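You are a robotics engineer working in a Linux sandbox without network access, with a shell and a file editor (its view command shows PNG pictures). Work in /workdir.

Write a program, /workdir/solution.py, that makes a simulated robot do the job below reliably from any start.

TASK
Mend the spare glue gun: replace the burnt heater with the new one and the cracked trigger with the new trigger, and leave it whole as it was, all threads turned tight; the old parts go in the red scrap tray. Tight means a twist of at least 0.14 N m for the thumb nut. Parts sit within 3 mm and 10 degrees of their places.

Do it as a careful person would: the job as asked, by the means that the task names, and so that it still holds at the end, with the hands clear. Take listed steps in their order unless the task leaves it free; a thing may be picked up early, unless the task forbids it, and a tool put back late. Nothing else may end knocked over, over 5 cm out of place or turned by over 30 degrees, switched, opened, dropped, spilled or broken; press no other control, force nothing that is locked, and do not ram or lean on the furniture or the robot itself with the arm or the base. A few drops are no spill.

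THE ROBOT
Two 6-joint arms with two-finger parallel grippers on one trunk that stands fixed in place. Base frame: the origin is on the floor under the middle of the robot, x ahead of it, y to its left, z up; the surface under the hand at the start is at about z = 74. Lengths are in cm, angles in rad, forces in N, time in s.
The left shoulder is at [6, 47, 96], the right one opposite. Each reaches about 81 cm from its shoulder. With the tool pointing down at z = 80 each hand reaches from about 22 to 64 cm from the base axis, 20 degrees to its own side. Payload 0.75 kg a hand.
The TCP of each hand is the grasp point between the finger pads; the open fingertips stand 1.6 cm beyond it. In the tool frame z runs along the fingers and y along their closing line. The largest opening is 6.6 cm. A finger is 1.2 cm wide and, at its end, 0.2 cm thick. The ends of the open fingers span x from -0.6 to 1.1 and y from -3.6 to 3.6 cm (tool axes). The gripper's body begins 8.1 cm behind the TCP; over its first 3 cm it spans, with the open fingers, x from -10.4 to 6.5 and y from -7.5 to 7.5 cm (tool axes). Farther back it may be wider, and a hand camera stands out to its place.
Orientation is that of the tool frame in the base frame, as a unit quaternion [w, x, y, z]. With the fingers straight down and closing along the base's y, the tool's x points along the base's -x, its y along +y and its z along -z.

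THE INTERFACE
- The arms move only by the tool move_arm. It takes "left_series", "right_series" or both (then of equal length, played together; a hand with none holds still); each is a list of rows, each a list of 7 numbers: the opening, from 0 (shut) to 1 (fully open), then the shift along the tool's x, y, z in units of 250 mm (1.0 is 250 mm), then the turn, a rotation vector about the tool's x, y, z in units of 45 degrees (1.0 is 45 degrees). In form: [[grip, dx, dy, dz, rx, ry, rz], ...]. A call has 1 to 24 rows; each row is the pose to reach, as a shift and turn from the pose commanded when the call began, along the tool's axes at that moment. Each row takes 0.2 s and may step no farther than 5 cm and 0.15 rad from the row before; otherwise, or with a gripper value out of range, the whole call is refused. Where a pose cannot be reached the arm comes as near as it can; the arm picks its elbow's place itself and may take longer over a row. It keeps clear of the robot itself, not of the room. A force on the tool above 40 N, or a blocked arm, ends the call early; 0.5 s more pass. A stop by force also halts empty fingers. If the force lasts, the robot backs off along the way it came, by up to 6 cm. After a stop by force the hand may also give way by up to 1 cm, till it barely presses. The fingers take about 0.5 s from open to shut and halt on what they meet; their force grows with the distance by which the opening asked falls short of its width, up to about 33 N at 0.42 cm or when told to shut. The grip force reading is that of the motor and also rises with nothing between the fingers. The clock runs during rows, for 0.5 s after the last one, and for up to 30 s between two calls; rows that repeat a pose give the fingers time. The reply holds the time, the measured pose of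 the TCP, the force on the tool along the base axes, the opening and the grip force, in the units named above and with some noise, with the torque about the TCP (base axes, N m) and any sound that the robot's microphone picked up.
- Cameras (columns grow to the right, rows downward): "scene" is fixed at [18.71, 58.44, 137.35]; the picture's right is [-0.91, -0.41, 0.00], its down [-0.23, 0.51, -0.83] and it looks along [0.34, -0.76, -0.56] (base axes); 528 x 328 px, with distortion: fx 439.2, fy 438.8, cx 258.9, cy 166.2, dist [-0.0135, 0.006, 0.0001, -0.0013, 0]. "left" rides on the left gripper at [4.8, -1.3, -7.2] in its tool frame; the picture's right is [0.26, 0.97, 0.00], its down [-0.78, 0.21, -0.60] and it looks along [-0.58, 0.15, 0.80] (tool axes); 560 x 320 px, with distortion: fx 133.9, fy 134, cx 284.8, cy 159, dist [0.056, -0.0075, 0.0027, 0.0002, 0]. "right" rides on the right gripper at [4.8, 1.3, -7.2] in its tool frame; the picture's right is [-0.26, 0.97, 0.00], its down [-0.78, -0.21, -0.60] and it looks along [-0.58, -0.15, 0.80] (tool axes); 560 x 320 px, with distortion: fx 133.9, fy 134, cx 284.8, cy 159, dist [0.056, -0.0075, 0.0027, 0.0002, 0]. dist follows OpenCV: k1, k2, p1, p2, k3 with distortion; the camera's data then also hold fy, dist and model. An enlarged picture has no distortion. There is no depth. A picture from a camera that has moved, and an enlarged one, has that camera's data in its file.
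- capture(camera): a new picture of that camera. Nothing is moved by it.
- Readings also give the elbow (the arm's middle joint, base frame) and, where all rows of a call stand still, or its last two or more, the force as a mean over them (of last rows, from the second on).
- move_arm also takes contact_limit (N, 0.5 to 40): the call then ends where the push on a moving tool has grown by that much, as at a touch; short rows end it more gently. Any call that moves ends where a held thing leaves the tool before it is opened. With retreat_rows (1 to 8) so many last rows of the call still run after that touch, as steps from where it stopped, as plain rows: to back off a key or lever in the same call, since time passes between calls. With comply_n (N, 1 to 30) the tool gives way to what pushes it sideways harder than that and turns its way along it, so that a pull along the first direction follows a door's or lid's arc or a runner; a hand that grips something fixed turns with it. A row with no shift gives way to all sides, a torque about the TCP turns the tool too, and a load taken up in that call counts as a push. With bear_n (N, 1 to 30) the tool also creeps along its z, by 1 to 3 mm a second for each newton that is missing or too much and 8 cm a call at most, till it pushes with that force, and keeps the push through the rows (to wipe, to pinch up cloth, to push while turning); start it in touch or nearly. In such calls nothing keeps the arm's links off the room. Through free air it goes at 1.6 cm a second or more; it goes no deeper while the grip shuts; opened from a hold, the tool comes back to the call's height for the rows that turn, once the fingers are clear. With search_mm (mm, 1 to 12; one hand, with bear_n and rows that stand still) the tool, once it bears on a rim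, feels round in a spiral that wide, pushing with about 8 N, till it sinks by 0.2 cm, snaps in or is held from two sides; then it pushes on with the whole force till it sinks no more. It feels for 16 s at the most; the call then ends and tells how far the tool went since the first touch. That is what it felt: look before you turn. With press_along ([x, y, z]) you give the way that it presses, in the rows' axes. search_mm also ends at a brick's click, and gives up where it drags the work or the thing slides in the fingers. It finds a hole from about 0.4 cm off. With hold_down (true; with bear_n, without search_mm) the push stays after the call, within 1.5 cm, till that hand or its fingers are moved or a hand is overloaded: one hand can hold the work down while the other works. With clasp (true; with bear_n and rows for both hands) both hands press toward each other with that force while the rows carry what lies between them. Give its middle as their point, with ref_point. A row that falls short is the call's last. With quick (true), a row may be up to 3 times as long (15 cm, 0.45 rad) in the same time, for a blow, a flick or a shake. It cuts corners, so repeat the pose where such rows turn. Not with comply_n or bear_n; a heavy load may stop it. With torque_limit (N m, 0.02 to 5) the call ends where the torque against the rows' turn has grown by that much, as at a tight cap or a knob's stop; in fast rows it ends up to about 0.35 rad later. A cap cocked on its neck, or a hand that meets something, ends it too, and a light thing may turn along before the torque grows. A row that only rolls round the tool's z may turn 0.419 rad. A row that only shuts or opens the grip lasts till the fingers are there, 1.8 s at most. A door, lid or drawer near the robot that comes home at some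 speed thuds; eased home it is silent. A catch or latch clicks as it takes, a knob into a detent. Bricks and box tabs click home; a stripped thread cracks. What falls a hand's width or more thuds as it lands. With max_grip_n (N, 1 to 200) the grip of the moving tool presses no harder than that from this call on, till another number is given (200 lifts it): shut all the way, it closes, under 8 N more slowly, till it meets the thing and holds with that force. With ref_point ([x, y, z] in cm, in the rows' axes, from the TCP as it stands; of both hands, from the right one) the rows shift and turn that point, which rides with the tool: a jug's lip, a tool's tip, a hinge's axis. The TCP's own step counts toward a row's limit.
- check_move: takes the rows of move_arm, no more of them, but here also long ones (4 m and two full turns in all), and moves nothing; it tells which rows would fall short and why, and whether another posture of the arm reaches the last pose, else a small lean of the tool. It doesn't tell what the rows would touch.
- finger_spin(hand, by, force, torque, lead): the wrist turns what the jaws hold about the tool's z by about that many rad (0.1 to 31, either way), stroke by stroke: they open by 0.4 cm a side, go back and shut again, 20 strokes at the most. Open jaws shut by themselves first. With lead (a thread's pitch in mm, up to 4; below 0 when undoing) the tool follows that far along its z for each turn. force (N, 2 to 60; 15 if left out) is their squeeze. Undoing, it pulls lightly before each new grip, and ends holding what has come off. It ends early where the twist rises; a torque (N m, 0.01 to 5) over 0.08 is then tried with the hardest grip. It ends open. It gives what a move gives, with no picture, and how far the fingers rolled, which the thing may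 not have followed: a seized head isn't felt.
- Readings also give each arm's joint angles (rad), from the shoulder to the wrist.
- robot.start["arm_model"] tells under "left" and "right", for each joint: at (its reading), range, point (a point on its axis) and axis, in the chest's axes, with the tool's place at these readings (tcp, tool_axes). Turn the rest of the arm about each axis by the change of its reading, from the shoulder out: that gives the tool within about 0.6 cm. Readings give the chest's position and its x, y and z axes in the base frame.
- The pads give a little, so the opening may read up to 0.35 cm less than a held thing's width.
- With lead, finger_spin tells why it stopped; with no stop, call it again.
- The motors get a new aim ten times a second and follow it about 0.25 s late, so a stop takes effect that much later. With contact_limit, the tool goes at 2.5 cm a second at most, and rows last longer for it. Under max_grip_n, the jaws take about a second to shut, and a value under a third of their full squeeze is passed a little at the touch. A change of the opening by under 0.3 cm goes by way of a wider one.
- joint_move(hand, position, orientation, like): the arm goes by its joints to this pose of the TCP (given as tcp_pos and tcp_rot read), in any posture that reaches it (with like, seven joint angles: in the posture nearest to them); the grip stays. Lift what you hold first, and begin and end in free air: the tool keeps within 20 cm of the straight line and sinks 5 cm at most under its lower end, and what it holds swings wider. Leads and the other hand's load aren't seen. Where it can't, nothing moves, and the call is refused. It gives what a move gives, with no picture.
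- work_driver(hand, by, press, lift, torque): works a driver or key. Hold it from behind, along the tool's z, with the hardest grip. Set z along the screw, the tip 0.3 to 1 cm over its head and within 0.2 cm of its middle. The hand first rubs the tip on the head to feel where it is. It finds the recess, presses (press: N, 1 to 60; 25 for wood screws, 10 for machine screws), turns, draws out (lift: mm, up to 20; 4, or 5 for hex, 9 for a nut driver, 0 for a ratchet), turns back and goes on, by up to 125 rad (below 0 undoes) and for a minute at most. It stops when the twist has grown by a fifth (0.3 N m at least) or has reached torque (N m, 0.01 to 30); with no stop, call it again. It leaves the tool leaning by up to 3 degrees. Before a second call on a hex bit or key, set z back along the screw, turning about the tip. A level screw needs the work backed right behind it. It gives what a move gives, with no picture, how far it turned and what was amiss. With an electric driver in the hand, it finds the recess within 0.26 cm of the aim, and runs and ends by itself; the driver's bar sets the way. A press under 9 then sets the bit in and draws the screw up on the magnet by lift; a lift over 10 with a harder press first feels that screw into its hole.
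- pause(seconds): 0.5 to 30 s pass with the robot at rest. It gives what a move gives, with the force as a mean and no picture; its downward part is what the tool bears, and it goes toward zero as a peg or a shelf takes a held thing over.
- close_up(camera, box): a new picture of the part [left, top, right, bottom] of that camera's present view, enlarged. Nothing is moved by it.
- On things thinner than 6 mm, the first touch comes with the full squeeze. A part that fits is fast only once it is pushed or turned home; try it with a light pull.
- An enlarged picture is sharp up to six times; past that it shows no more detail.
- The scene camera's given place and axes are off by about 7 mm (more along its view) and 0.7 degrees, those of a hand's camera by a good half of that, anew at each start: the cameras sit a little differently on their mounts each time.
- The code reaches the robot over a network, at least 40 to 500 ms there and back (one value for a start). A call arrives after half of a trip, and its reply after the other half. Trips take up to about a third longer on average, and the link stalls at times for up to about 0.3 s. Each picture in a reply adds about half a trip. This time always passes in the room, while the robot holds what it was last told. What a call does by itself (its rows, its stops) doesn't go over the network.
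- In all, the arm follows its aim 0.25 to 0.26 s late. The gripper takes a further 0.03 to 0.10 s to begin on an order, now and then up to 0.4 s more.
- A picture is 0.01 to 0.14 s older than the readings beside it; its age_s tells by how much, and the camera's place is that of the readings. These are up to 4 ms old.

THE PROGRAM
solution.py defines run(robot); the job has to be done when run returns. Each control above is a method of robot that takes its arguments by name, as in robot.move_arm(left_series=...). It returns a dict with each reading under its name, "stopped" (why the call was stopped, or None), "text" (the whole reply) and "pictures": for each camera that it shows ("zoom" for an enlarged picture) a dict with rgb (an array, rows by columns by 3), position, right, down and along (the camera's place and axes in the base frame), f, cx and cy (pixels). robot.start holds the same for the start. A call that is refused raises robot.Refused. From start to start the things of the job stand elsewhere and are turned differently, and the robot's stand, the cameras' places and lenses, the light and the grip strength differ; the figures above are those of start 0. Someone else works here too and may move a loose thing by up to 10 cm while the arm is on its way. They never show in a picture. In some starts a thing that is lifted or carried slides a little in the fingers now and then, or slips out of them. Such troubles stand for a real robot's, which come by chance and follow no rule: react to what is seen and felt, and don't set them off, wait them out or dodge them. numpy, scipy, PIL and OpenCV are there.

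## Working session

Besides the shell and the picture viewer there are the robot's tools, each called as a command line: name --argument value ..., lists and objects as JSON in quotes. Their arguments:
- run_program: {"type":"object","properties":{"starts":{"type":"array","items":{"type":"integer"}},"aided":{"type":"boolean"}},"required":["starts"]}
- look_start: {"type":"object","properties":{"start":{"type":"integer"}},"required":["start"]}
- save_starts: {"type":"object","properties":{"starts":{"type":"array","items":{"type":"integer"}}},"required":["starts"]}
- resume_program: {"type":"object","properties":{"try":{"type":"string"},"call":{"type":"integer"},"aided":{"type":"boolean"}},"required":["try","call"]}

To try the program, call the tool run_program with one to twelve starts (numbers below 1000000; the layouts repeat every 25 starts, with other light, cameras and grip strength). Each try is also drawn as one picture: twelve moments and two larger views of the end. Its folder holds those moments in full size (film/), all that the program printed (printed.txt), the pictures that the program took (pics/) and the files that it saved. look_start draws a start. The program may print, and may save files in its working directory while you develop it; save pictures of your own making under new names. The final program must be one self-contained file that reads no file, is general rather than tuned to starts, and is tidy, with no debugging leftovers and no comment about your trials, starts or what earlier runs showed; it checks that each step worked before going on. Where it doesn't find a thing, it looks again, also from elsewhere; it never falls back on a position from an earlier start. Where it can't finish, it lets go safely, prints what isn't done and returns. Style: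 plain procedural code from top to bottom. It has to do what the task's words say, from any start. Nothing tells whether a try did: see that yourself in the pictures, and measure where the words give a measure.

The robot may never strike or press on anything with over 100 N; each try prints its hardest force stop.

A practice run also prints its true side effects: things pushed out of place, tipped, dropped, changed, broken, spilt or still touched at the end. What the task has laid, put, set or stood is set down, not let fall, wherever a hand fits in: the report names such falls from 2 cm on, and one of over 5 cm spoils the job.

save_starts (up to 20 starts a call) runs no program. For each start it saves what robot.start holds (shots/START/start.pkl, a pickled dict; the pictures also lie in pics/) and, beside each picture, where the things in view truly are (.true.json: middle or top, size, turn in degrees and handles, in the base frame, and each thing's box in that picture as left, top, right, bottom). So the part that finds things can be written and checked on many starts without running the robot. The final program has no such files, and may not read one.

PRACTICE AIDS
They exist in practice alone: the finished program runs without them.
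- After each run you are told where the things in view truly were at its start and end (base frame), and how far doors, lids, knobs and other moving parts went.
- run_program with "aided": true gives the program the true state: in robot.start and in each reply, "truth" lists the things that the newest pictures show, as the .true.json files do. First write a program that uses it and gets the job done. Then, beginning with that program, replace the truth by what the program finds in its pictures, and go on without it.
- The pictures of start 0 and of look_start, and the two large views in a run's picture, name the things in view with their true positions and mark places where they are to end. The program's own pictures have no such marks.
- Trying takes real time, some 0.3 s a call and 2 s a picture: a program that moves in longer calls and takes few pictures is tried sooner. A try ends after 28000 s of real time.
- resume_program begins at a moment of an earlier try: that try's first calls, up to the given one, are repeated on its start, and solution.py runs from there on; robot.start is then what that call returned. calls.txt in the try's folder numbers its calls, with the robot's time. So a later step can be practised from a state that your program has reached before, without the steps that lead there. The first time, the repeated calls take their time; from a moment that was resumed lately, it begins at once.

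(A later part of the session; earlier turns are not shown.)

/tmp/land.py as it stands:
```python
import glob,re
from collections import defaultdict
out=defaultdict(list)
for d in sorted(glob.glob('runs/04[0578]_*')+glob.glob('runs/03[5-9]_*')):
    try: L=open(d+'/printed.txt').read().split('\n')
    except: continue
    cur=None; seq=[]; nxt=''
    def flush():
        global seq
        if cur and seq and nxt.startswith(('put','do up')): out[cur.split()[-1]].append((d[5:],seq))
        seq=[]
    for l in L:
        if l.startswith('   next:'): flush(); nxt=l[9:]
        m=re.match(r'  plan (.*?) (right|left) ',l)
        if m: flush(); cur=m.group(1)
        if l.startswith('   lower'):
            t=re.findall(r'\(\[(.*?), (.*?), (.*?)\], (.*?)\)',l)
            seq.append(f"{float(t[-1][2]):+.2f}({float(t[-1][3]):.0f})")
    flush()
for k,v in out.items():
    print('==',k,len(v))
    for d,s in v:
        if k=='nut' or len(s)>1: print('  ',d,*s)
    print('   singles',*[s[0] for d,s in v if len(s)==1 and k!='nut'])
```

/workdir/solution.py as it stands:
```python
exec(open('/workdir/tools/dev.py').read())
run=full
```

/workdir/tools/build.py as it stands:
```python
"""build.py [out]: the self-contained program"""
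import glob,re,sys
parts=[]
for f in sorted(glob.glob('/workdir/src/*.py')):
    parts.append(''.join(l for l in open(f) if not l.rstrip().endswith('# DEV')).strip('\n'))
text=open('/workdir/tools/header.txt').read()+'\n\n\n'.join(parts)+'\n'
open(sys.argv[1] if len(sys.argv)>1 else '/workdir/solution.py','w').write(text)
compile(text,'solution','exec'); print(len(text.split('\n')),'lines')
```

run_program --starts '[275,276,277,278,279]'

```text
start 275: the program ran to its end; ended at 1022 s after 667 calls; force stops 0; side effects: none; picture: runs/050_start275/film.png
truly, at the start (base frame, cm): new heater middle [50.4, -33.0, 76.2], turned -21.0 degrees; new trigger middle [32.3, -2.1, 76.2], turned 169.0 degrees; glue gun cover middle [43.3, -0.7, 77.3], turned -90.0 degrees; thumb nut middle [49.4, -1.5, 78.7], turned -90.0 degrees; thumb nut middle [38.8, -6.2, 78.7], turned -90.0 degrees; burnt heater middle [48.2, 4.4, 76.5], turned -90.0 degrees; cracked trigger middle [43.2, -1.6, 76.4], turned -90.0 degrees; red scrap tray top [43.3, -18.9, 75.6], turned 75.0 degrees; beige project board middle [40.5, 0.0, 75.0], turned -90.0 degrees; glue gun body middle [43.3, -0.7, 77.1], turned -90.0 degrees; red scrap tray middle [43.3, -18.9, 76.4], turned -105.0 degrees; glue gun leaflet middle [70.0, 7.0, 87.3], turned -85.0 degrees
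truly, at the end (base frame, cm): new heater middle [48.3, 4.3, 76.5], turned -91.0 degrees; new trigger middle [43.2, -1.6, 76.4], turned -91.0 degrees; glue gun cover middle [43.2, -0.7, 77.3], turned -91.0 degrees; thumb nut middle [49.4, -1.5, 78.7], turned -124.0 degrees; thumb nut middle [38.7, -6.1, 78.7], turned -14.0 degrees; burnt heater middle [43.7, -15.1, 76.6], turned 165.0 degrees; cracked trigger middle [42.9, -23.2, 76.6], turned -75.0 degrees; red scrap tray top [43.3, -19.0, 75.6], turned 75.0 degrees; red scrap tray middle [43.3, -19.0, 76.4], turned -105.0 degrees
52 78.5 ] 3.31 0.55
   stroke [0.12 0.05] [ 0.04 -0.14] 1.93 4.3 933.8
   left 1275 1307
   gun [43.59 -1.19 75.19] rv[  0.   -0.  -91.4] 0.97
   nut [39.   -6.53 78.43] 3.244 0.58
   stroke [0.12 0.15] [0.11 0.12] 1.8 2.6 942.8
   left 980 1010
   gun [43.56 -1.17 75.2 ] rv[  0.   -0.  -91.1] 0.97
   nut [39.   -6.53 78.39] 3.182 0.58
   stroke [ 0.09 -0.12] [ 0.06 -0.15] 1.86 3.1 951.7
   left 685 731
   gun [43.59 -1.16 75.2 ] rv[  0.    0.  -91.2] 0.98
   nut [39.03 -6.52 78.31] 3.112 0.58
   stroke [ 0.1  -0.04] [ 0.02 -0.07] 1.91 0.2 959.9
   left 390 416
   gun [43.6  -1.16 75.17] rv[  0.1   0.1 -91.4] 0.44
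   nut [39.01 -6.51 78.25] 3.093 0.6
   stroke [0.2  0.01] [0.15 0.03] 1.78 -0.3 965.7
   left 285 518
   gun [43.57 -1.15 75.17] rv[  0.1   0.1 -91. ] 0.47
   nut [39.03 -6.53 78.23] 3.066 0.62
   stroke [0.13 0.17] [0.1  0.09] 1.9 7.4 973.5
   step 41 0.04 1.9 [0.01 0.  ] -2.2
   step 28 0.01 1.9 [ 0.05 -0.01] -2.1
   step 15 -0.01 1.9 [0.04 0.01] -2.6
   step 2 0.02 1.9 [ 0.03 -0.  ] -0.1
   step -11 0.02 1.9 [0.1 0. ] 0.3
   step -24 -0.01 1.89 [ 0.11 -0.03] 2.1
   step -37 0.02 1.89 [ 0.09 -0.03] 2.3
   step -50 0.02 1.89 [ 0.06 -0.03] 1.7
   step -60 0.0 1.89 [ 0.05 -0.04] 1.7
   twist 0.02 982.2
   gun [43.52 -1.13 75.16] rv[  0.1   0.1 -91.2] 0.44
   nut [38.96 -6.49 78.16] 3.015 0.65
   stroke [ 0.07 -0.01] [ 0.08 -0.  ] 1.8 4.1 989.2
   step 41 0.01 1.8 [0.05 0.  ] -1.9
   step 28 0.02 1.8 [0.06 0.04] -3.2
   step 15 0.05 1.79 [0.11 0.  ] -3.3
   step 2 -0.01 1.79 [ 0.14 -0.01] 1.0
   step -11 -0.01 1.79 [0.16 0.02] 0.1
   step -24 0.0 1.79 [0.18 0.  ] 1.6
   step -37 0.0 1.79 [0.21 0.  ] 1.4
   step -50 0.02 1.79 [ 0.19 -0.  ] 2.8
   step -60 0.01 1.79 [0.18 0.02] 2.3
   twist 0.02 997.9
   gun [43.51 -1.13 75.17] rv[  0.1   0.1 -91.1] 0.45
   nut [38.96 -6.5  78.16] 2.999 0.66
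   stroke [ 0.16 -0.04] [ 0.11 -0.05] 1.88 6.5 1004.9
   step 41 0.04 1.88 [0.1 0. ] -2.7
   step 28 0.06 1.88 [0.07 0.01] -3.7
   step 15 0.1 1.88 [ 0.11 -0.01] -4.0
   step 2 0.2 1.88 [ 0.11 -0.01] 1.1
   step -4 0.18 1.9 [ 0.11 -0.  ] 0.6
   step -10 0.16 1.91 [ 0.05 -0.02] 0.8
   step -16 0.12 1.91 [ 0.02 -0.02] 1.1
   step -22 0.1 1.85 [ 0.07 -0.02] 0.2
   step -35 0.16 1.78 [ 0.08 -0.03] 3.2
   step -41 0.24 1.78 [ 0.04 -0.03] -2.0
   step -47 0.29 1.78 [ 0.05 -0.02] 0.0
   twist 0.24 1015.0
   gun [43.59 -1.16 75.19] rv[  0.    0.  -91.3] 0.59
   nut [39.02 -6.51 78.22] 3.031 0.67
## checkpoint 00 at call 665, t=1018.0
   next:   
The glue gun is mended.

start 276: the program ran to its end; ended at 1290 s after 741 calls; force stops 0; side effects: none; picture: runs/050_start276/film.png
truly, at the start (base frame, cm): new heater middle [52.1, -20.8, 76.2], turned 36.0 degrees; new trigger middle [54.4, -2.9, 76.2], turned -179.0 degrees; glue gun cover middle [43.2, -0.7, 77.3], turned -90.0 degrees; thumb nut middle [49.4, -1.5, 78.7], turned -90.0 degrees; thumb nut middle [38.8, -6.2, 78.7], turned -90.0 degrees; burnt heater middle [48.2, 4.4, 76.5], turned -90.0 degrees; cracked trigger middle [43.2, -1.6, 76.4], turned -90.0 degrees; red scrap tray top [36.5, -22.9, 75.6], turned 154.0 degrees; beige project board middle [40.5, 0.0, 75.0], turned -90.0 degrees; glue gun body middle [43.2, -0.8, 77.1], turned -90.0 degrees; red scrap tray middle [36.5, -22.9, 76.4], turned -26.0 degrees; glue gun leaflet middle [72.5, 0.7, 87.3], turned -88.0 degrees
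truly, at the end (base frame, cm): new trigger middle [43.1, -1.7, 76.4], turned -90.0 degrees; glue gun cover middle [43.2, -0.8, 77.3], turned -91.0 degrees; thumb nut middle [49.3, -1.6, 78.7], turned 93.0 degrees; thumb nut middle [38.7, -6.2, 78.7], turned 122.0 degrees; burnt heater middle [33.6, -20.6, 76.6], turned 64.0 degrees; cracked trigger middle [39.7, -25.8, 76.6], turned 3.0 degrees; red scrap tray top [36.5, -22.9, 75.6], turned 154.0 degrees; red scrap tray middle [36.5, -22.9, 76.4], turned -26.0 degrees
 0.04] [ 0.12 -0.17] 1.82 4.2 1169.0
   left 1570 1374
   gun [42.79 -1.38 75.15] rv[  0.    0.  -91.8] 0.99
   nut [38.17 -6.69 78.42] 3.268 0.59
   stroke [0.07 0.16] [0.01 0.16] 1.84 -0.2 1179.2
   left 1275 1089
   gun [42.75 -1.35 75.16] rv[  0.   -0.  -92.1] 0.99
   nut [38.11 -6.64 78.36] 3.191 0.6
   stroke [0.05 0.07] [0.13 0.03] 1.87 0.5 1190.4
   left 980 743
   gun [42.69 -1.38 75.16] rv[  0.    0.  -91.4] 0.99
   nut [38.1  -6.71 78.28] 3.128 0.57
   stroke [0.02 0.08] [0.08 0.03] 1.77 0.4 1200.8
   left 685 459
   gun [42.74 -1.38 75.17] rv[  0.  -0. -92.] 0.98
   nut [38.1  -6.67 78.24] 3.066 0.58
   stroke [ 0.03 -0.12] [ 0.11 -0.13] 1.86 -0.4 1211.1
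   left 390 179
   gun [42.72 -1.32 75.12] rv[  0.1   0.1 -91.7] 0.38
   nut [38.12 -6.65 78.21] 3.099 0.59
   stroke [0.04 0.04] [0.26 0.14] 1.85 -0.2 1220.2
   left 285 518
   gun [42.69 -1.34 75.15] rv[  0.1   0.2 -91.4] 0.47
   nut [38.11 -6.69 78.21] 3.073 0.66
   stroke [ 0.09 -0.03] [ 0.15 -0.03] 1.78 9.2 1230.2
   step 41 -0.03 1.78 [0.11 0.03] -1.5
   step 28 0.02 1.78 [ 0.08 -0.01] -0.6
   step 15 0.0 1.78 [ 0.06 -0.02] 0.2
   step 2 0.01 1.78 [ 0.04 -0.01] 0.0
   step -11 0.02 1.78 [ 0.05 -0.03] 6.2
   step -24 0.04 1.78 [ 0.03 -0.04] 4.8
   step -37 0.0 1.78 [ 0.02 -0.04] 5.4
   step -50 0.04 1.77 [ 0.05 -0.05] 5.1
   step -60 -0.01 1.77 [ 0.05 -0.03] -0.2
   twist 0.04 1240.9
   gun [42.79 -1.34 75.17] rv[  0.1   0.1 -91.2] 0.41
   nut [38.23 -6.71 78.16] 3.003 0.72
   stroke [ 0.07 -0.15] [ 0.11 -0.14] 1.88 5.2 1251.3
   step 41 -0.01 1.88 [ 0.12 -0.02] -1.2
   step 28 0.01 1.88 [ 0.08 -0.02] -1.4
   step 15 0.05 1.88 [ 0.02 -0.02] -3.0
   step 2 0.0 1.88 [ 0.04 -0.03] -1.6
   step -11 0.01 1.88 [ 0.03 -0.06] 2.8
   step -24 -0.01 1.88 [ 0.05 -0.03] -3.1
   step -37 0.02 1.88 [ 0.04 -0.09] 1.7
   step -50 0.01 1.88 [ 0.06 -0.08] 2.2
   step -60 0.01 1.88 [ 0.07 -0.09] 2.6
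   twist 0.02 1262.1
   gun [42.72 -1.32 75.14] rv[  0.1   0.2 -91.2] 0.38
   nut [38.16 -6.69 78.1 ] 2.975 0.71
   stroke [ 0.02 -0.01] [ 0.06 -0.07] 1.83 6.9 1272.4
   step 41 0.05 1.76 [0.05 0.  ] -2.5
   step 28 0.14 1.76 [0.05 0.01] -2.4
   step 22 0.18 1.75 [0.04 0.  ] -2.6
   step 16 0.15 1.75 [ 0.02 -0.  ] 0.7
   step 10 0.21 1.75 [0.07 0.02] -1.8
   step 4 0.24 1.75 [0.1  0.04] -0.9
   step -2 0.3 1.76 [0.11 0.04] -0.1
   twist 0.24 1280.2
   gun [42.77 -1.28 75.15] rv[  0.1   0.1 -91.8] 0.51
   nut [38.15 -6.59 78.18] 3.051 0.62
## checkpoint 00 at call 739, t=1284.4
   next:   
The glue gun is mended.

start 277: the program ran to its end; ended at 1112 s after 695 calls; force stops 0; side effects: none; picture: runs/050_start277/film.png
truly, at the start (base frame, cm): new heater middle [52.5, -28.1, 76.2], turned 6.0 degrees; new trigger middle [49.5, -35.3, 76.2], turned -58.0 degrees; glue gun cover middle [43.2, -0.7, 77.3], turned -90.0 degrees; thumb nut middle [49.4, -1.5, 78.7], turned -90.0 degrees; thumb nut middle [38.8, -6.2, 78.7], turned -90.0 degrees; burnt heater middle [48.2, 4.4, 76.5], turned -90.0 degrees; cracked trigger middle [43.2, -1.6, 76.4], turned -90.0 degrees; red scrap tray top [36.0, -18.8, 75.6], turned 157.0 degrees; red scrap tray middle [36.0, -18.8, 76.4], turned -23.0 degrees; beige project board middle [40.5, 0.0, 75.0], turned -90.0 degrees; glue gun body middle [43.2, -0.8, 77.1], turned -90.0 degrees; glue gun leaflet middle [71.2, -6.6, 87.3], turned -89.0 degrees
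truly, at the end (base frame, cm): new heater middle [48.2, 4.3, 76.5], turned -91.0 degrees; new trigger middle [43.1, -1.5, 76.4], turned -93.0 degrees; glue gun cover middle [43.2, -0.8, 77.3], turned -91.0 degrees; thumb nut middle [49.4, -1.6, 78.7], turned -84.0 degrees; thumb nut middle [38.7, -6.1, 78.7], turned 96.0 degrees; burnt heater middle [39.6, -19.3, 76.6], turned 67.0 degrees; cracked trigger middle [32.7, -15.8, 76.6], turned -174.0 degrees; red scrap tray top [36.0, -18.8, 75.6], turned 157.0 degrees; red scrap tray middle [36.0, -18.8, 76.4], turned -23.0 degrees
 gun [43.26 -1.42 75.22] rv[  0.   0. -92.] 0.98
   nut [38.62 -6.71 78.5 ] 3.279 0.56
   stroke [0.18 0.08] [0.13 0.04] 1.89 0.1 1020.0
   left 1275 810
   gun [43.21 -1.41 75.24] rv[ -0.   -0.  -91.6] 0.98
   nut [38.61 -6.73 78.45] 3.21 0.55
   stroke [0.09 0.07] [0.09 0.02] 1.74 -0.5 1028.7
   left 980 501
   gun [43.26 -1.4  75.25] rv[ -0.    0.  -91.8] 0.98
   nut [38.64 -6.7  78.41] 3.154 0.56
   stroke [0.13 0.16] [0.07 0.15] 1.88 0.0 1037.2
   left 685 245
   gun [43.23 -1.44 75.21] rv[  0.    0.  -91.6] 0.98
   nut [38.62 -6.76 78.3 ] 3.086 0.57
   stroke [0.15 0.16] [0.11 0.16] 1.85 -0.3 1046.0
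   left 390 -62
   gun [43.22 -1.4  75.21] rv[  0.1   0.1 -91.7] 0.55
   nut [38.61 -6.72 78.28] 3.077 0.53
   stroke [0.19 0.17] [0.08 0.21] 1.88 0.4 1052.1
   left 285 91
   gun [43.19 -1.39 75.22] rv[  0.1   0.1 -91.4] 0.56
   nut [38.61 -6.74 78.25] 3.042 0.59
   stroke [0.11 0.11] [0.13 0.05] 1.83 6.2 1060.4
   step 41 0.05 1.83 [0.11 0.02] -3.1
   step 28 0.02 1.83 [0.09 0.02] -3.3
   step 15 0.05 1.85 [0.1  0.01] -3.9
   step 2 -0.01 1.83 [0.08 0.03] 3.1
   step -11 0.0 1.81 [0.07 0.04] -0.5
   step -24 -0.01 1.81 [ 0.07 -0.02] 2.3
   step -37 0.04 1.81 [ 0.04 -0.  ] 1.7
   step -50 0.06 1.81 [ 0.03 -0.01] 1.4
   step -60 0.05 1.81 [ 0.08 -0.02] 1.7
   twist 0.05 1070.1
   gun [43.18 -1.4  75.2 ] rv[  0.1   0.1 -91.4] 0.56
   nut [38.6  -6.75 78.17] 2.979 0.61
   stroke [ 0.14 -0.06] [ 0.08 -0.03] 1.82 6.5 1077.4
   step 41 -0.01 1.82 [0.07 0.01] -2.5
   step 28 0.03 1.82 [0.07 0.  ] -3.6
   step 15 0.03 1.82 [ 0.07 -0.  ] -3.5
   step 2 -0.04 1.82 [0.07 0.01] -1.0
   step -11 0.01 1.77 [ 0.07 -0.03] 3.9
   step -24 0.03 1.77 [ 0.02 -0.02] 0.6
   step -37 0.0 1.77 [ 0.03 -0.02] 0.9
   step -50 0.06 1.77 [ 0.01 -0.03] -0.3
   step -60 0.01 1.77 [ 0.   -0.03] 1.5
   twist 0.03 1087.0
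   gun [43.19 -1.41 75.21] rv[  0.1   0.1 -91.5] 0.57
   nut [38.6  -6.75 78.16] 2.958 0.61
   stroke [ 0.12 -0.05] [ 0.12 -0.05] 1.9 6.8 1095.2
   step 41 0.09 1.9 [0.13 0.01] -4.4
   step 28 0.14 1.9 [0.13 0.01] -4.6
   step 22 0.16 1.9 [0.12 0.02] -5.1
   step 16 0.08 1.9 [0.09 0.03] 0.0
   step 3 0.08 1.88 [ 0.04 -0.01] -1.0
   step -10 0.19 1.81 [ 0.06 -0.01] -1.1
   step -16 0.18 1.81 [ 0.08 -0.02] 0.3
   step -22 0.24 1.81 [ 0.09 -0.02] 0.9
   step -28 0.3 1.81 [ 0.11 -0.01] 0.8
   twist 0.24 1104.4
   gun [43.26 -1.34 75.21] rv[  0.1  -0.  -92. ] 0.62
   nut [38.62 -6.63 78.26] 3.061 0.55
## checkpoint 00 at call 693, t=1107.9
   next:   
The glue gun is mended.

start 278: the program ran to its end; ended at 1207 s after 700 calls; force stops 0; side effects: none; picture: runs/050_start278/film.png
truly, at the start (base frame, cm): new heater middle [31.4, -11.2, 76.2], turned 89.0 degrees; new trigger middle [53.2, -18.2, 76.2], turned 135.0 degrees; glue gun cover middle [43.3, -0.7, 77.3], turned -90.0 degrees; thumb nut middle [49.4, -1.5, 78.7], turned -90.0 degrees; thumb nut middle [38.8, -6.2, 78.7], turned -90.0 degrees; burnt heater middle [48.2, 4.4, 76.5], turned -90.0 degrees; cracked trigger middle [43.2, -1.6, 76.4], turned -90.0 degrees; red scrap tray top [33.5, -28.5, 75.6], turned 90.0 degrees; red scrap tray middle [33.5, -28.5, 76.4], turned -90.0 degrees; beige project board middle [40.5, 0.0, 75.0], turned -90.0 degrees; glue gun body middle [43.3, -0.7, 77.1], turned -90.0 degrees; glue gun leaflet middle [71.9, 3.8, 87.3], turned -82.0 degrees
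truly, at the end (base frame, cm): new heater middle [48.3, 4.4, 76.5], turned -90.0 degrees; new trigger middle [43.2, -1.5, 76.4], turned -92.0 degrees; glue gun cover middle [43.2, -0.7, 77.3], turned -91.0 degrees; thumb nut middle [49.4, -1.5, 78.7], turned -66.0 degrees; thumb nut middle [38.7, -6.1, 78.7], turned 97.0 degrees; burnt heater middle [34.3, -24.9, 76.6], turned 0.0 degrees; cracked trigger middle [35.8, -31.9, 76.6], turned -91.0 degrees; red scrap tray top [33.5, -28.5, 75.6], turned 90.0 degrees; red scrap tray middle [33.5, -28.5, 76.4], turned -90.0 degrees
5.16] rv[  0.   -0.  -90.3] 0.98
   nut [37.37 -5.17 78.44] 3.283 0.63
   stroke [ 0.13 -0.04] [ 0.1  -0.03] 1.85 0.4 1100.2
   left 1275 1110
   gun [41.85  0.25 75.15] rv[  0.   -0.  -90.4] 0.98
   nut [37.36 -5.17 78.37] 3.222 0.63
   stroke [0.09 0.02] [ 0.09 -0.07] 1.77 0.4 1110.1
   left 980 835
   gun [41.87  0.2  75.15] rv[  0.   -0.  -90.5] 0.98
   nut [37.37 -5.21 78.31] 3.16 0.65
   stroke [0.01 0.16] [0.09 0.17] 1.86 8.4 1120.1
   left 685 555
   gun [41.83  0.25 75.17] rv[  0.   -0.  -90.4] 0.98
   nut [37.34 -5.17 78.25] 3.089 0.62
   stroke [ 0.05 -0.01] [0.12 0.09] 1.88 0.8 1131.4
   left 390 237
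   gun [41.86  0.26 75.15] rv[  0.1   0.  -90.3] 0.54
   nut [37.39 -5.17 78.24] 3.098 0.62
   stroke [0.07 0.07] [0.08 0.08] 1.82 0.3 1140.1
   left 285 468
   gun [41.83  0.24 75.14] rv[  0.1   0.  -89.9] 0.57
   nut [37.38 -5.22 78.17] 3.045 0.64
   stroke [ 0.18 -0.27] [ 0.2  -0.24] 1.9 6.3 1151.2
   step 41 0.01 1.9 [ 0.17 -0.12] -4.1
   step 28 0.01 1.9 [ 0.14 -0.12] -2.7
   step 15 0.02 1.9 [ 0.04 -0.07] -3.5
   step 2 0.01 1.89 [0.06 0.  ] -3.2
   step -11 0.04 1.89 [ 0.08 -0.  ] 0.7
   step -24 0.01 1.89 [ 0.08 -0.04] -0.4
   step -37 0.03 1.89 [ 0.06 -0.09] -0.5
   step -50 0.03 1.89 [ 0.05 -0.11] 0.0
   step -60 -0.01 1.89 [ 0.09 -0.07] -1.3
   twist 0.03 1161.9
   gun [41.82  0.22 75.15] rv[  0.1   0.  -89.5] 0.55
   nut [37.42 -5.27 78.15] 3.011 0.7
   stroke [ 0.12 -0.05] [ 0.13 -0.07] 1.77 5.3 1169.8
   step 41 0.04 1.77 [0.12 0.01] -3.5
   step 28 0.02 1.77 [0.08 0.02] -4.1
   step 15 0.03 1.77 [ 0.07 -0.  ] -3.3
   step 2 0.01 1.77 [ 0.08 -0.01] -2.4
   step -11 0.01 1.77 [ 0.05 -0.  ] 0.6
   step -24 0.03 1.77 [0.06 0.06] 0.2
   step -37 0.01 1.77 [0.05 0.  ] 0.0
   step -50 0.03 1.77 [ 0.01 -0.01] -0.9
   step -60 0.03 1.77 [ 0.05 -0.03] 0.0
   twist 0.03 1180.5
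   gun [41.8   0.22 75.17] rv[  0.1   0.1 -89.6] 0.54
   nut [37.39 -5.27 78.13] 2.977 0.69
   stroke [ 0.11 -0.01] [ 0.16 -0.01] 1.88 4.1 1188.5
   step 41 0.04 1.88 [0.06 0.01] -2.7
   step 28 0.16 1.88 [0.06 0.01] -2.8
   step 22 0.12 1.88 [0.07 0.06] -4.5
   step 16 0.22 1.88 [0.09 0.06] -2.4
   step 10 0.14 1.89 [ 0.08 -0.01] -4.4
   step 4 0.09 1.89 [0.04 0.01] -1.2
   step -9 -0.03 1.8 [0.04 0.03] -1.7
   step -22 0.25 1.82 [ 0.09 -0.01] 0.0
   step -28 0.3 1.82 [ 0.1  -0.03] 1.0
   twist 0.25 1198.8
   gun [41.91  0.23 75.15] rv[  0.1  -0.  -90.3] 0.54
   nut [37.42 -5.2  78.18] 3.046 0.61
## checkpoint 00 at call 698, t=1202.9
   next:   
The glue gun is mended.

start 279: the program ran to its end; ended at 827 s after 650 calls; force stops 0; side effects: none; picture: runs/050_start279/film.png
truly, at the start (base frame, cm): new heater middle [47.4, -28.4, 76.2], turned -101.0 degrees; new trigger middle [48.1, -39.6, 76.2], turned 5.0 degrees; glue gun cover middle [43.2, -5.7, 77.3], turned -90.0 degrees; thumb nut middle [49.4, -6.5, 78.7], turned -90.0 degrees; thumb nut middle [38.8, -11.2, 78.7], turned -90.0 degrees; burnt heater middle [48.2, -0.6, 76.5], turned -90.0 degrees; cracked trigger middle [43.2, -6.6, 76.4], turned -90.0 degrees; red scrap tray top [36.3, -29.5, 75.6], turned 79.0 degrees; red scrap tray middle [36.3, -29.5, 76.4], turned -101.0 degrees; beige project board middle [40.5, -5.0, 75.0], turned -90.0 degrees; glue gun body middle [43.2, -5.8, 77.1], turned -90.0 degrees; glue gun leaflet middle [72.5, -7.0, 87.3], turned -98.0 degrees
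truly, at the end (base frame, cm): new heater middle [48.3, -0.7, 76.5], turned -91.0 degrees; new trigger middle [43.2, -6.5, 76.4], turned -93.0 degrees; glue gun cover middle [43.2, -5.7, 77.3], turned -91.0 degrees; thumb nut middle [49.4, -6.6, 78.7], turned -113.0 degrees; thumb nut middle [38.7, -11.1, 78.7], turned 104.0 degrees; burnt heater middle [37.8, -26.1, 76.6], turned -11.0 degrees; cracked trigger middle [36.9, -33.9, 76.6], turned -70.0 degrees; red scrap tray top [36.3, -29.5, 75.6], turned 79.0 degrees; red scrap tray middle [36.3, -29.5, 76.4], turned -101.0 degrees; glue gun body middle [43.2, -5.7, 77.1], turned -91.0 degrees
] [0.13 0.  ] 1.92 6.8 728.6
   left 1570 1194
   gun [43.73 -6.14 75.14] rv[ -0.    0.  -91.9] 0.98
   nut [ 39.1  -11.44  78.36] 3.222 0.58
   stroke [0.12 0.17] [0.02 0.07] 1.83 0.1 737.5
   left 1275 915
   gun [43.73 -6.18 75.14] rv[ -0.   -0.  -92.2] 0.98
   nut [ 39.07 -11.45  78.3 ] 3.162 0.65
   stroke [0.11 0.12] [0.08 0.12] 1.76 0.7 745.7
   left 980 641
   gun [43.71 -6.17 75.16] rv[ -0.   -0.  -92.3] 0.99
   nut [ 39.05 -11.44  78.24] 3.084 0.61
   stroke [ 0.01 -0.01] [ 0.12 -0.06] 1.89 1.3 754.5
   left 685 292
   gun [43.71 -6.15 75.17] rv[ -0.   -0.  -92.2] 0.99
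   nut [ 39.05 -11.43  78.19] 3.023 0.64
   stroke [ 0.12 -0.15] [ 0.1  -0.14] 1.78 0.1 763.8
   left 390 18
   gun [43.71 -6.17 75.18] rv[  0.    0.1 -92.1] 0.54
   nut [ 39.07 -11.46  78.22] 3.047 0.64
   stroke [ 0.05 -0.1 ] [ 0.07 -0.11] 1.91 0.0 770.3
   left 285 317
   gun [43.74 -6.18 75.17] rv[  0.1   0.1 -92.2] 0.58
   nut [ 39.08 -11.46  78.16] 2.999 0.69
   stroke [0.09 0.08] [0.07 0.03] 1.8 5.2 779.1
   step 41 0.01 1.8 [ 0.08 -0.01] -3.8
   step 28 0.05 1.8 [ 0.08 -0.01] -3.2
   step 15 0.0 1.8 [0.14 0.02] 0.1
   step 2 -0.02 1.79 [ 0.12 -0.02] 1.8
   step -11 -0.02 1.79 [0.16 0.08] 0.3
   step -24 -0.01 1.79 [ 0.19 -0.  ] 2.2
   step -37 -0.02 1.79 [ 0.18 -0.04] 0.9
   step -50 0.01 1.79 [ 0.18 -0.03] 1.9
   step -60 0.03 1.79 [ 0.2  -0.03] 1.6
   twist 0.03 787.9
   gun [43.67 -6.19 75.19] rv[  0.    0.1 -91.5] 0.55
   nut [ 39.08 -11.53  78.16] 2.974 0.74
   stroke [0.12 0.05] [0.14 0.06] 1.85 7.1 797.6
   step 41 0.01 1.85 [ 0.05 -0.01] -3.0
   step 28 0.04 1.85 [ 0.08 -0.01] -3.0
   step 15 0.06 1.85 [ 0.06 -0.02] -0.4
   step 2 0.03 1.85 [ 0.06 -0.01] -4.2
   step -11 0.0 1.85 [0.07 0.05] 0.2
   step -24 0.02 1.85 [ 0.09 -0.02] 2.9
   step -37 0.02 1.85 [ 0.12 -0.01] 0.7
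   step -50 0.02 1.85 [ 0.09 -0.02] 3.5
   step -60 0.03 1.85 [ 0.07 -0.02] 2.4
   twist 0.04 806.4
   gun [43.68 -6.22 75.18] rv[  0.    0.1 -91.6] 0.55
   nut [ 39.07 -11.54  78.11] 2.935 0.72
   stroke [0.13 0.01] [0.12 0.1 ] 1.91 7.8 813.5
   step 41 0.09 1.91 [ 0.1  -0.02] -4.6
   step 28 0.05 1.89 [ 0.09 -0.02] -4.7
   step 15 0.06 1.75 [ 0.07 -0.01] -2.2
   step 2 0.15 1.75 [ 0.   -0.01] -1.0
   step -4 0.24 1.75 [ 0.01 -0.  ] 0.3
   step -10 0.23 1.75 [0.04 0.  ] -0.7
   step -16 0.28 1.75 [ 0.04 -0.01] 1.8
   twist 0.24 820.1
   gun [43.73 -6.19 75.19] rv[  0.  -0. -92.] 0.6
   nut [ 39.09 -11.48  78.2 ] 3.02 0.64
## checkpoint 00 at call 648, t=823.2
   next:   
The glue gun is mended.
```

```bash
cd /workdir; for s in 275 276 277 278 279; do echo == $s; grep -n "Again\|Stopped\|twist 0.[2-9]\|STOP\|bed \|lay flat" runs/050_start$s/printed.txt | cut -c1-200; done; sed -i 's/04\[0578\]_\*/050_*/; s/+glob.glob(.runs\/03\[5-9\]_\*.)//' /tmp/land.py; python3 /tmp/land.py; awk '/checkpoint 01/,0' runs/050_start27*/printed.txt >/dev/null; grep -h "^   gun" runs/050_*/printed.txt | awk '{print $NF}' | sort -n | head -20 | tr '\n' ' '
```

```text
== 275
335:   twist 0.3 853.3
342:Again: the lower nut isn't where it was
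425:   twist 0.24 1015.0
== 276
147:   [204] move_arm clock: 441.2 | stopped in row 6 (right hand): the held thing left the tool; the commanded pose is now the measured one STOP: stopped in row 6 (right hand): the held thing left th
148:Again: the cover slipped out of the fingers
364:   twist 0.25 1108.0
446:   twist 0.24 1280.2
== 277
343:   twist 0.26 940.5
437:   twist 0.24 1104.4
== 278
270:Again: the fingers don't get round the upper nut
366:   twist 0.24 1027.0
450:   twist 0.25 1198.8
== 279
281:   twist 0.25 678.8
363:   twist 0.24 820.1
== heater 6
   singles -0.06(6) -0.26(7) -0.05(9) +0.03(8) +0.05(7) -0.05(9)
== trigger 6
   singles -0.06(10) -0.13(8) -0.02(5) -0.06(9) -0.16(7) -0.08(12)
== link 5
   singles -0.20(10) -0.14(11) -0.18(5) -0.05(11) -0.04(7)
== cover 5
   050_start276 +2.19(11) -0.13(6)
   050_start277 +1.06(7) -0.20(6)
   singles -0.13(6) -0.03(6) -0.04(5)
== nut 10
   050_start275 -0.20(10)
   050_start275 -0.08(12)
   050_start276 -0.04(7)
   050_start276 -0.20(12)
   050_start277 +0.09(6)
   050_start277 +0.18(6) +0.35(8) -0.29(10)
   050_start278 +0.11(7) +0.50(6) -0.01(8)
   050_start278 -0.15(9)
   050_start279 +0.15(5) +0.29(5) +0.29(10) +0.10(10)
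   050_start279 -0.14(9)
   singles
0.38 0.38 0.41 0.44 0.44 0.45 0.45 0.47 0.47 0.48 0.51 0.54 0.54 0.54 0.54 0.55 0.55 0.55 0.55 0.55 
```

```bash
cd /workdir && awk '/next: do up upper/,/stroke/' runs/050_start277/printed.txt | cut -c1-220 | sed -n '1,22p'; echo; awk '/next: do up upper/,/stroke/' runs/050_start279/printed.txt | cut -c1-220 | head -32; echo; sed -n 262,285p runs/050_start278/printed.txt | cut -c1-200; grep -n "  plan" runs/050_start27[56]/printed.txt | cut -c1-200
```

```text
   next: do up upper nut 
  plan upper nut right [ 47.61 -14.36  77.04] rv[177.7  -8.   23.2] [49.53 -1.92 78.74] rv[  0.    0.1 179.5] True False 658.4
   see upper nut [13.18  5.05 -0.18] rv[  -0.3   -0.2 -149.6] 0.42 level [-0.06 -0.01  0.47] 0.46 loose [0.11 0.02 0.32] rv[ 1.5 -7.3  2.8] 0.57
   gripped upper nut 1.88 [0.05 0.02 0.  ] [ 0.07 -0.09 -0.  ] [ 0.67  0.73  1.46 -0.04  0.75 -2.49]
   load [-0.08 -0.08 -0.  ] rv[ 0.1 -0.   0.1] 0.52 loose [-0.02 -0.01  0.25] rv[-0.2  4.4 -0.3] 0.58
   gun [43.36 -1.05 75.32] rv[ -0.   0. -90.] 0.67
   load [ 0.01 -0.   -0.  ] rv[ 0.1 -0.  -0. ] 0.57 loose [-0.01 -0.    0.02] rv[-0.3 -1.9 -0.5] 0.6
   gun [43.33 -1.06 75.3 ] rv[ -0.1   0.  -90.1] 0.66
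   lower [-0.09 -0.12 -0.28] ([-0.02, -0.06, 0.43], 0.8) ([0.07, 0.05, 0.3], 1.6) ([0.06, -0.01, 0.09], 5.5)
   risen -0.03 of [0.12 0.43] [0.78, 0.66]
   risen 0.14 of [0.1  0.61] [0.77, 0.66]
   risen 0.73 of [0.05 1.14] [0.65, 0.65]
   gun [43.26 -1.1  75.31] rv[  0.   -0.  -90.3] 0.81
   see upper nut [0.76 6.17 3.42] rv[  0.  -0. -90.] 0.57 level [ 0.02  0.01 -0.08] 0.58 loose [ 0.02  0.07 -0.08] rv[ 4.2 -0.5 -0.1] 0.61
   gun [43.26 -1.07 75.29] rv[ -0.   -0.  -90.8] 0.81
   gun [43.26 -1.07 75.3 ] rv[ -0.1  -0.  -90.8] 0.81
   nut [49.4  -1.9  78.72] 3.423 0.55
   gun [43.27 -1.   75.4 ] rv[  0.1   0.  -90.1] 0.87
   nut [49.42 -1.77 78.74] 3.335 0.66
   stroke [ 0.1  -0.16] [ 0.17 -0.47] 1.84 -0.1 727.2

   next: do up upper nut 
  plan upper nut right [ 44.8  -17.3   77.25] rv[-152.8  -86.8  -10.5] [49.88 -6.65 78.68] rv[ 0.   0.  29.5] True False 481.0
   see upper nut [11.05  1.43 -0.07] rv[ -0.1  -0.  143.8] 0.67 level [-0.03  0.   -0.09] 0.71 loose [-0.03 -0.   -0.1 ] rv[-0.7  0.   1. ] 0.71
   gripped upper nut 1.82 [-0.03  0.09  0.01] [ 0.09  0.12 -0.01] [0.64 0.66 1.6  0.06 0.75 2.81]
   load [ 0.04  0.02 -0.  ] rv[-0.   0.  -0.1] 0.67 loose [ 0.04 -0.02  0.02] rv[-0.1 -1.2  0.1] 0.67
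   gun [43.81 -5.83 75.26] rv[ -0.2   0.2 -90.2] 0.56
   load [-0. -0. -0.] rv[0.  0.  0.1] 0.69 loose [-0.    0.    0.01] rv[ 0.  -0.8  0. ] 0.7
   gun [43.77 -5.81 75.26] rv[ -0.2   0.2 -90.1] 0.56
   lower [0.01 0.   0.03] ([0.07, 0.03, 0.45], 0.9) ([0.04, 0.01, 0.15], 4.6)
   risen -0.03 of [0.11 0.67] [0.71, 0.71]
   risen 0.02 of [0.11 0.91] [0.71, 0.71]
   load [-0. -0. -0.] rv[-0.   0.1  0. ] 0.69 loose [-0.    0.    0.01] rv[-0.1 -1.2 -0.2] 0.7
   gun [43.77 -5.85 75.26] rv[ -0.2   0.2 -90.1] 0.56
   lower [-0.04  0.   -0.14] ([-0.01, 0.03, 0.32], 1.4) ([0.13, 0.1, 0.29], 5.4)
   risen -0.03 of [0.02 0.52] [0.69, 0.69]
   risen 0.0 of [0.09 0.63] [0.71, 0.7]
   risen -0.08 of [0.11 0.9 ] [0.72, 0.72]
   load [-0.  0. -0.] rv[-0.  0.  0.] 0.68 loose [-0.01 -0.    0.02] rv[-0.1 -0.9 -0.1] 0.69
   gun [43.79 -5.82 75.25] rv[ -0.2   0.2 -90.1] 0.56
   lower [0.02 0.01 0.02] ([0.13, 0.13, 0.32], 3.8) ([0.18, 0.15, 0.29], 9.9)
   risen -0.11 of [0.09 0.62] [0.7, 0.7]
   risen -0.02 of [0.1  0.97] [0.71, 0.71]
   load [-0.01  0.   -0.  ] rv[ 0.   0.2 -0.1] 0.65 loose [-0.02 -0.    0.02] rv[-0.  -1.7  0.1] 0.67
   gun [43.79 -5.83 75.26] rv[ -0.2   0.2 -90. ] 0.55
   lower [0.06 0.03 0.04] ([-0.05, -0.04, 0.14], 3.1) ([-0.02, -0.02, 0.1], 10.0)
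   gun [43.85 -5.84 75.25] rv[ -0.    0.  -89.9] 0.56
   see upper nut [0.81 6.09 3.42] rv[  0.   0. 120.] 0.62 level [-0.05  0.02 -0.19] 0.67 loose [-0.05  0.03 -0.15] rv[ 1.   0.9 -2.8] 0.67
   gun [43.8  -5.74 75.3 ] rv[ -0.   0. -90.] 0.8
   gun [43.79 -5.75 75.3 ] rv[ -0.   0. -90.] 0.8
   nut [49.94 -6.5  78.6 ] 3.3 0.55
   gun [43.87 -5.8  75.33] rv[ -0.2   0.1 -89.8] 0.48
   nut [50.03 -6.53 78.77] 3.467 0.64

   stroke [0.13 0.08] [ 0.2  -0.28] 1.87 1.9 792.6
   left 1815 1851
   gun [41.95  0.47 75.33] rv[ -0.1  -0.  -88.2] 0.9
   nut [48.13 -0.08 78.62] 3.3 0.66
   stroke [ 0.01 -0.05] [ 0.17 -0.71] 1.8 2.6 805.0
   left 1700 1756
   gun [41.87  0.25 75.33] rv[ -0.1  -0.  -89.3] 0.88
   nut [48.03 -0.42 78.65] 3.317 0.67
Again: the fingers don't get round the upper nut
   gun [41.82  0.25 75.29] rv[ -0.    0.1 -89.7] 0.8
   gun [41.82  0.25 75.3 ] rv[ -0.    0.1 -89.7] 0.8
   nut [47.98 -0.47 78.62] 3.326 0.54
   gun [41.84  0.27 75.33] rv[ -0.1  -0.  -89.2] 0.9
   nut [48.   -0.4  78.64] 3.313 0.65
   stroke [0.19 0.2 ] [ 0.09 -0.23] 1.81 -0.1 835.1
   left 1465 1813
   gun [41.91  0.34 75.33] rv[ -0.1  -0.  -88.9] 0.85
   nut [48.08 -0.29 78.62] 3.291 0.67
   stroke [ 0.1  -0.04] [ 0.13 -0.25] 1.89 0.5 847.6
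   left 1350 1714
   gun [41.97  0.31 75.35] rv[ -0.1  -0.  -89.2] 0.85
   nut [48.13 -0.35 78.59] 3.241 0.67
   stroke [ 0.03 -0.17] [ 0.1 -0.4] 1.86 0.8 861.1
   left 1235 1491
runs/050_start275/printed.txt:92:  plan upper nut right [49.79 -2.3  81.32] rv[-129.6   98.1   28.1] [ 52.8  -10.48  75.17] rv[  0.   -0.  149.8] True False 262.2
runs/050_start275/printed.txt:135:  plan lower nut right [38.86 -6.65 81.23] rv[176.9  32.8  -0.2] [ 32.73 -12.31  75.2 ] rv[ -0.   0. -90.] True False 355.3
runs/050_start275/printed.txt:141:  plan cover right [42.43 -5.63 78.79] rv[-177.9  -17.9  -12.4] [30.78 11.69 75.2 ] rv[ -0.   0. -60.] True False 365.6
runs/050_start275/printed.txt:150:  plan link right [47.62 -4.58 78.76] rv[ 63.6 168.4  -0.1] [ 30.77 -18.25  75.22] rv[ -0.   -0.  -30.4] True False 392.9
runs/050_start275/printed.txt:159:  plan burnt heater right [48.48  2.08 78.23] rv[-112.3 -113.2  -26.2] [ 42.48 -15.39  75.51] rv[  0.    0.  164.3] True False 420.9
runs/050_start275/printed.txt:168:  plan cracked trigger right [43.   -1.14 77.76] rv[178.5 -13.3  12.5] [ 45.08 -22.7   75.46] rv[  0.    0.2 -75.8] True False 455.6
runs/050_start275/printed.txt:177:  plan new heater right [ 52.24 -34.13  77.73] rv[ -29.1 -151.6   -6.7] [48.52  2.99 75.54] rv[ -0.   -0.  -89.6] True False 479.7
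runs/050_start275/printed.txt:189:  plan new trigger right [33.4  -2.06 77.39] rv[  98.9 -142.3    6.9] [45.84 -1.46 75.65] rv[  0.   -0.  -89.7] True False 508.1
runs/050_start275/printed.txt:203:  plan link right [ 31.37 -18.35  76.99] rv[ -45.4 -174.    -0.3] [47.31 -4.25 77.01] rv[ -0.    0.  140.4] True False 541.5
runs/050_start275/printed.txt:215:  plan cover right [32.5   7.57 77.57] rv[-165.6  -62.1  -12.1] [43.59 -1.03 76.65] rv[ -0.    0.  -89.5] True False 569.4
runs/050_start275/printed.txt:226:  plan upper nut right [ 52.25 -11.08  77.07] rv[-147.9  -86.3  -19.4] [49.76 -1.71 78.64] rv[ -0.    0.2 150.5] True False 602.3
runs/050_start275/printed.txt:340:  plan lower nut right [ 32.78 -12.52  77.12] rv[-134.2 -119.6    0.3] [39.08 -6.47 78.71] rv[ -0.    0.  -90.8] True False 856.3
runs/050_start275/printed.txt:344:  plan lower nut right [28.63 -7.23 77.3 ] rv[  55.9 -171.1   -0. ] [39.08 -6.47 78.71] rv[ -0.    0.  -90.8] True False 875.4
runs/050_start276/printed.txt:94:  plan upper nut right [49.04 -2.58 81.26] rv[-129.9   98.1   28.6] [ 43.86 -12.54  75.12] rv[ 0. -0. 89.] True False 292.3
runs/050_start276/printed.txt:137:  plan lower nut right [38.23 -6.88 81.44] rv[176.9  32.8   0.1] [ 48.04 -16.47  75.12] rv[  0.    0.1 -89.8] True False 404.4
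runs/050_start276/printed.txt:143:  plan cover right [41.93 -5.78 78.74] rv[-179.   -18.3    0.1] [30.01  7.47 75.18] rv[  0.    0.1 -59.8] True False 417.3
runs/050_start276/printed.txt:150:  plan cover right [30.79  2.83 77.51] rv[172.9  49.9   0. ] [30.15  7.57 75.17] rv[ -0.   -0.  -60.3] True False 450.7
runs/050_start276/printed.txt:158:  plan link right [46.79 -4.75 78.74] rv[ 63.5 168.4  -0. ] [ 52.   -12.55  75.19] rv[ -0.    0.  179.7] True False 477.2
runs/050_start276/printed.txt:167:  plan burnt heater right [47.8   1.9  78.25] rv[-116.7 -115.   -21.9] [ 33.51 -19.97  75.57] rv[ 0.   0.  62.6] True False 515.5
runs/050_start276/printed.txt:176:  plan cracked trigger right [42.39 -1.36 77.75] rv[-179.4   14.4   -0. ] [ 38.32 -24.2   75.51] rv[0.2 0.1 2.7] True False 551.0
runs/050_start276/printed.txt:185:  plan new heater right [ 52.59 -20.52  77.74] rv[  55.  -171.4   -0. ] [ 51.15 -23.54  75.31] rv[   0.     0.  -120.7] False False 590.8
runs/050_start276/printed.txt:191:  plan new heater right [ 50.78 -24.08  77.96] rv[-145.9  -82.2  -26.8] [47.75  2.7  75.62] rv[  0.    0.  -90.7] True False 619.3
runs/050_start276/printed.txt:203:  plan new trigger right [54.52 -3.91 77.47] rv[-103.1  120.5   23.8] [ 52.31 -22.81  75.33] rv[ -0.    0.  179.6] False False 651.0
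runs/050_start276/printed.txt:209:  plan new trigger right [ 52.88 -19.87  77.36] rv[ 111.5 -133.5    7.4] [45.04 -1.71 75.67] rv[  0.   -0.  -90.4] True False 683.1
runs/050_start276/printed.txt:223:  plan link right [ 51.45 -12.36  77.03] rv[179.5  -1.2  12.8] [46.41 -4.47 76.76] rv[  0.    0.  139.7] True False 716.1
runs/050_start276/printed.txt:235:  plan cover right [31.67  3.33 77.55] rv[168.6  63.1   0.6] [42.85 -1.15 76.59] rv[ -0.   -0.  -90.1] True False 749.9
runs/050_start276/printed.txt:248:  plan upper nut right [ 44.53 -12.65  76.95] rv[ -51.4 -157.6   -6.7] [48.97 -1.88 78.66] rv[-0.1  0.   0.1] True False 808.5
runs/050_start276/printed.txt:369:  plan lower nut right [ 48.19 -16.81  77.01] rv[-126.7 -127.6    0. ] [38.15 -6.5  78.63] rv[  0.    0.2 -92.2] True False 1111.6
```

```bash
cd /workdir && python3 tools/build.py && wc -l solution.py && cmp solution.py sol_v4.py && echo same; grep -n -i -E "DEV|pickle|open\(|trial|start 0|layout|debug|TODO|/workdir|/tmp" solution.py | head -20; python3 -c "import ast;ast.parse(open('solution.py').read());print('ok')"
```

```text
1959 lines
1958 solution.py
same
ok
```

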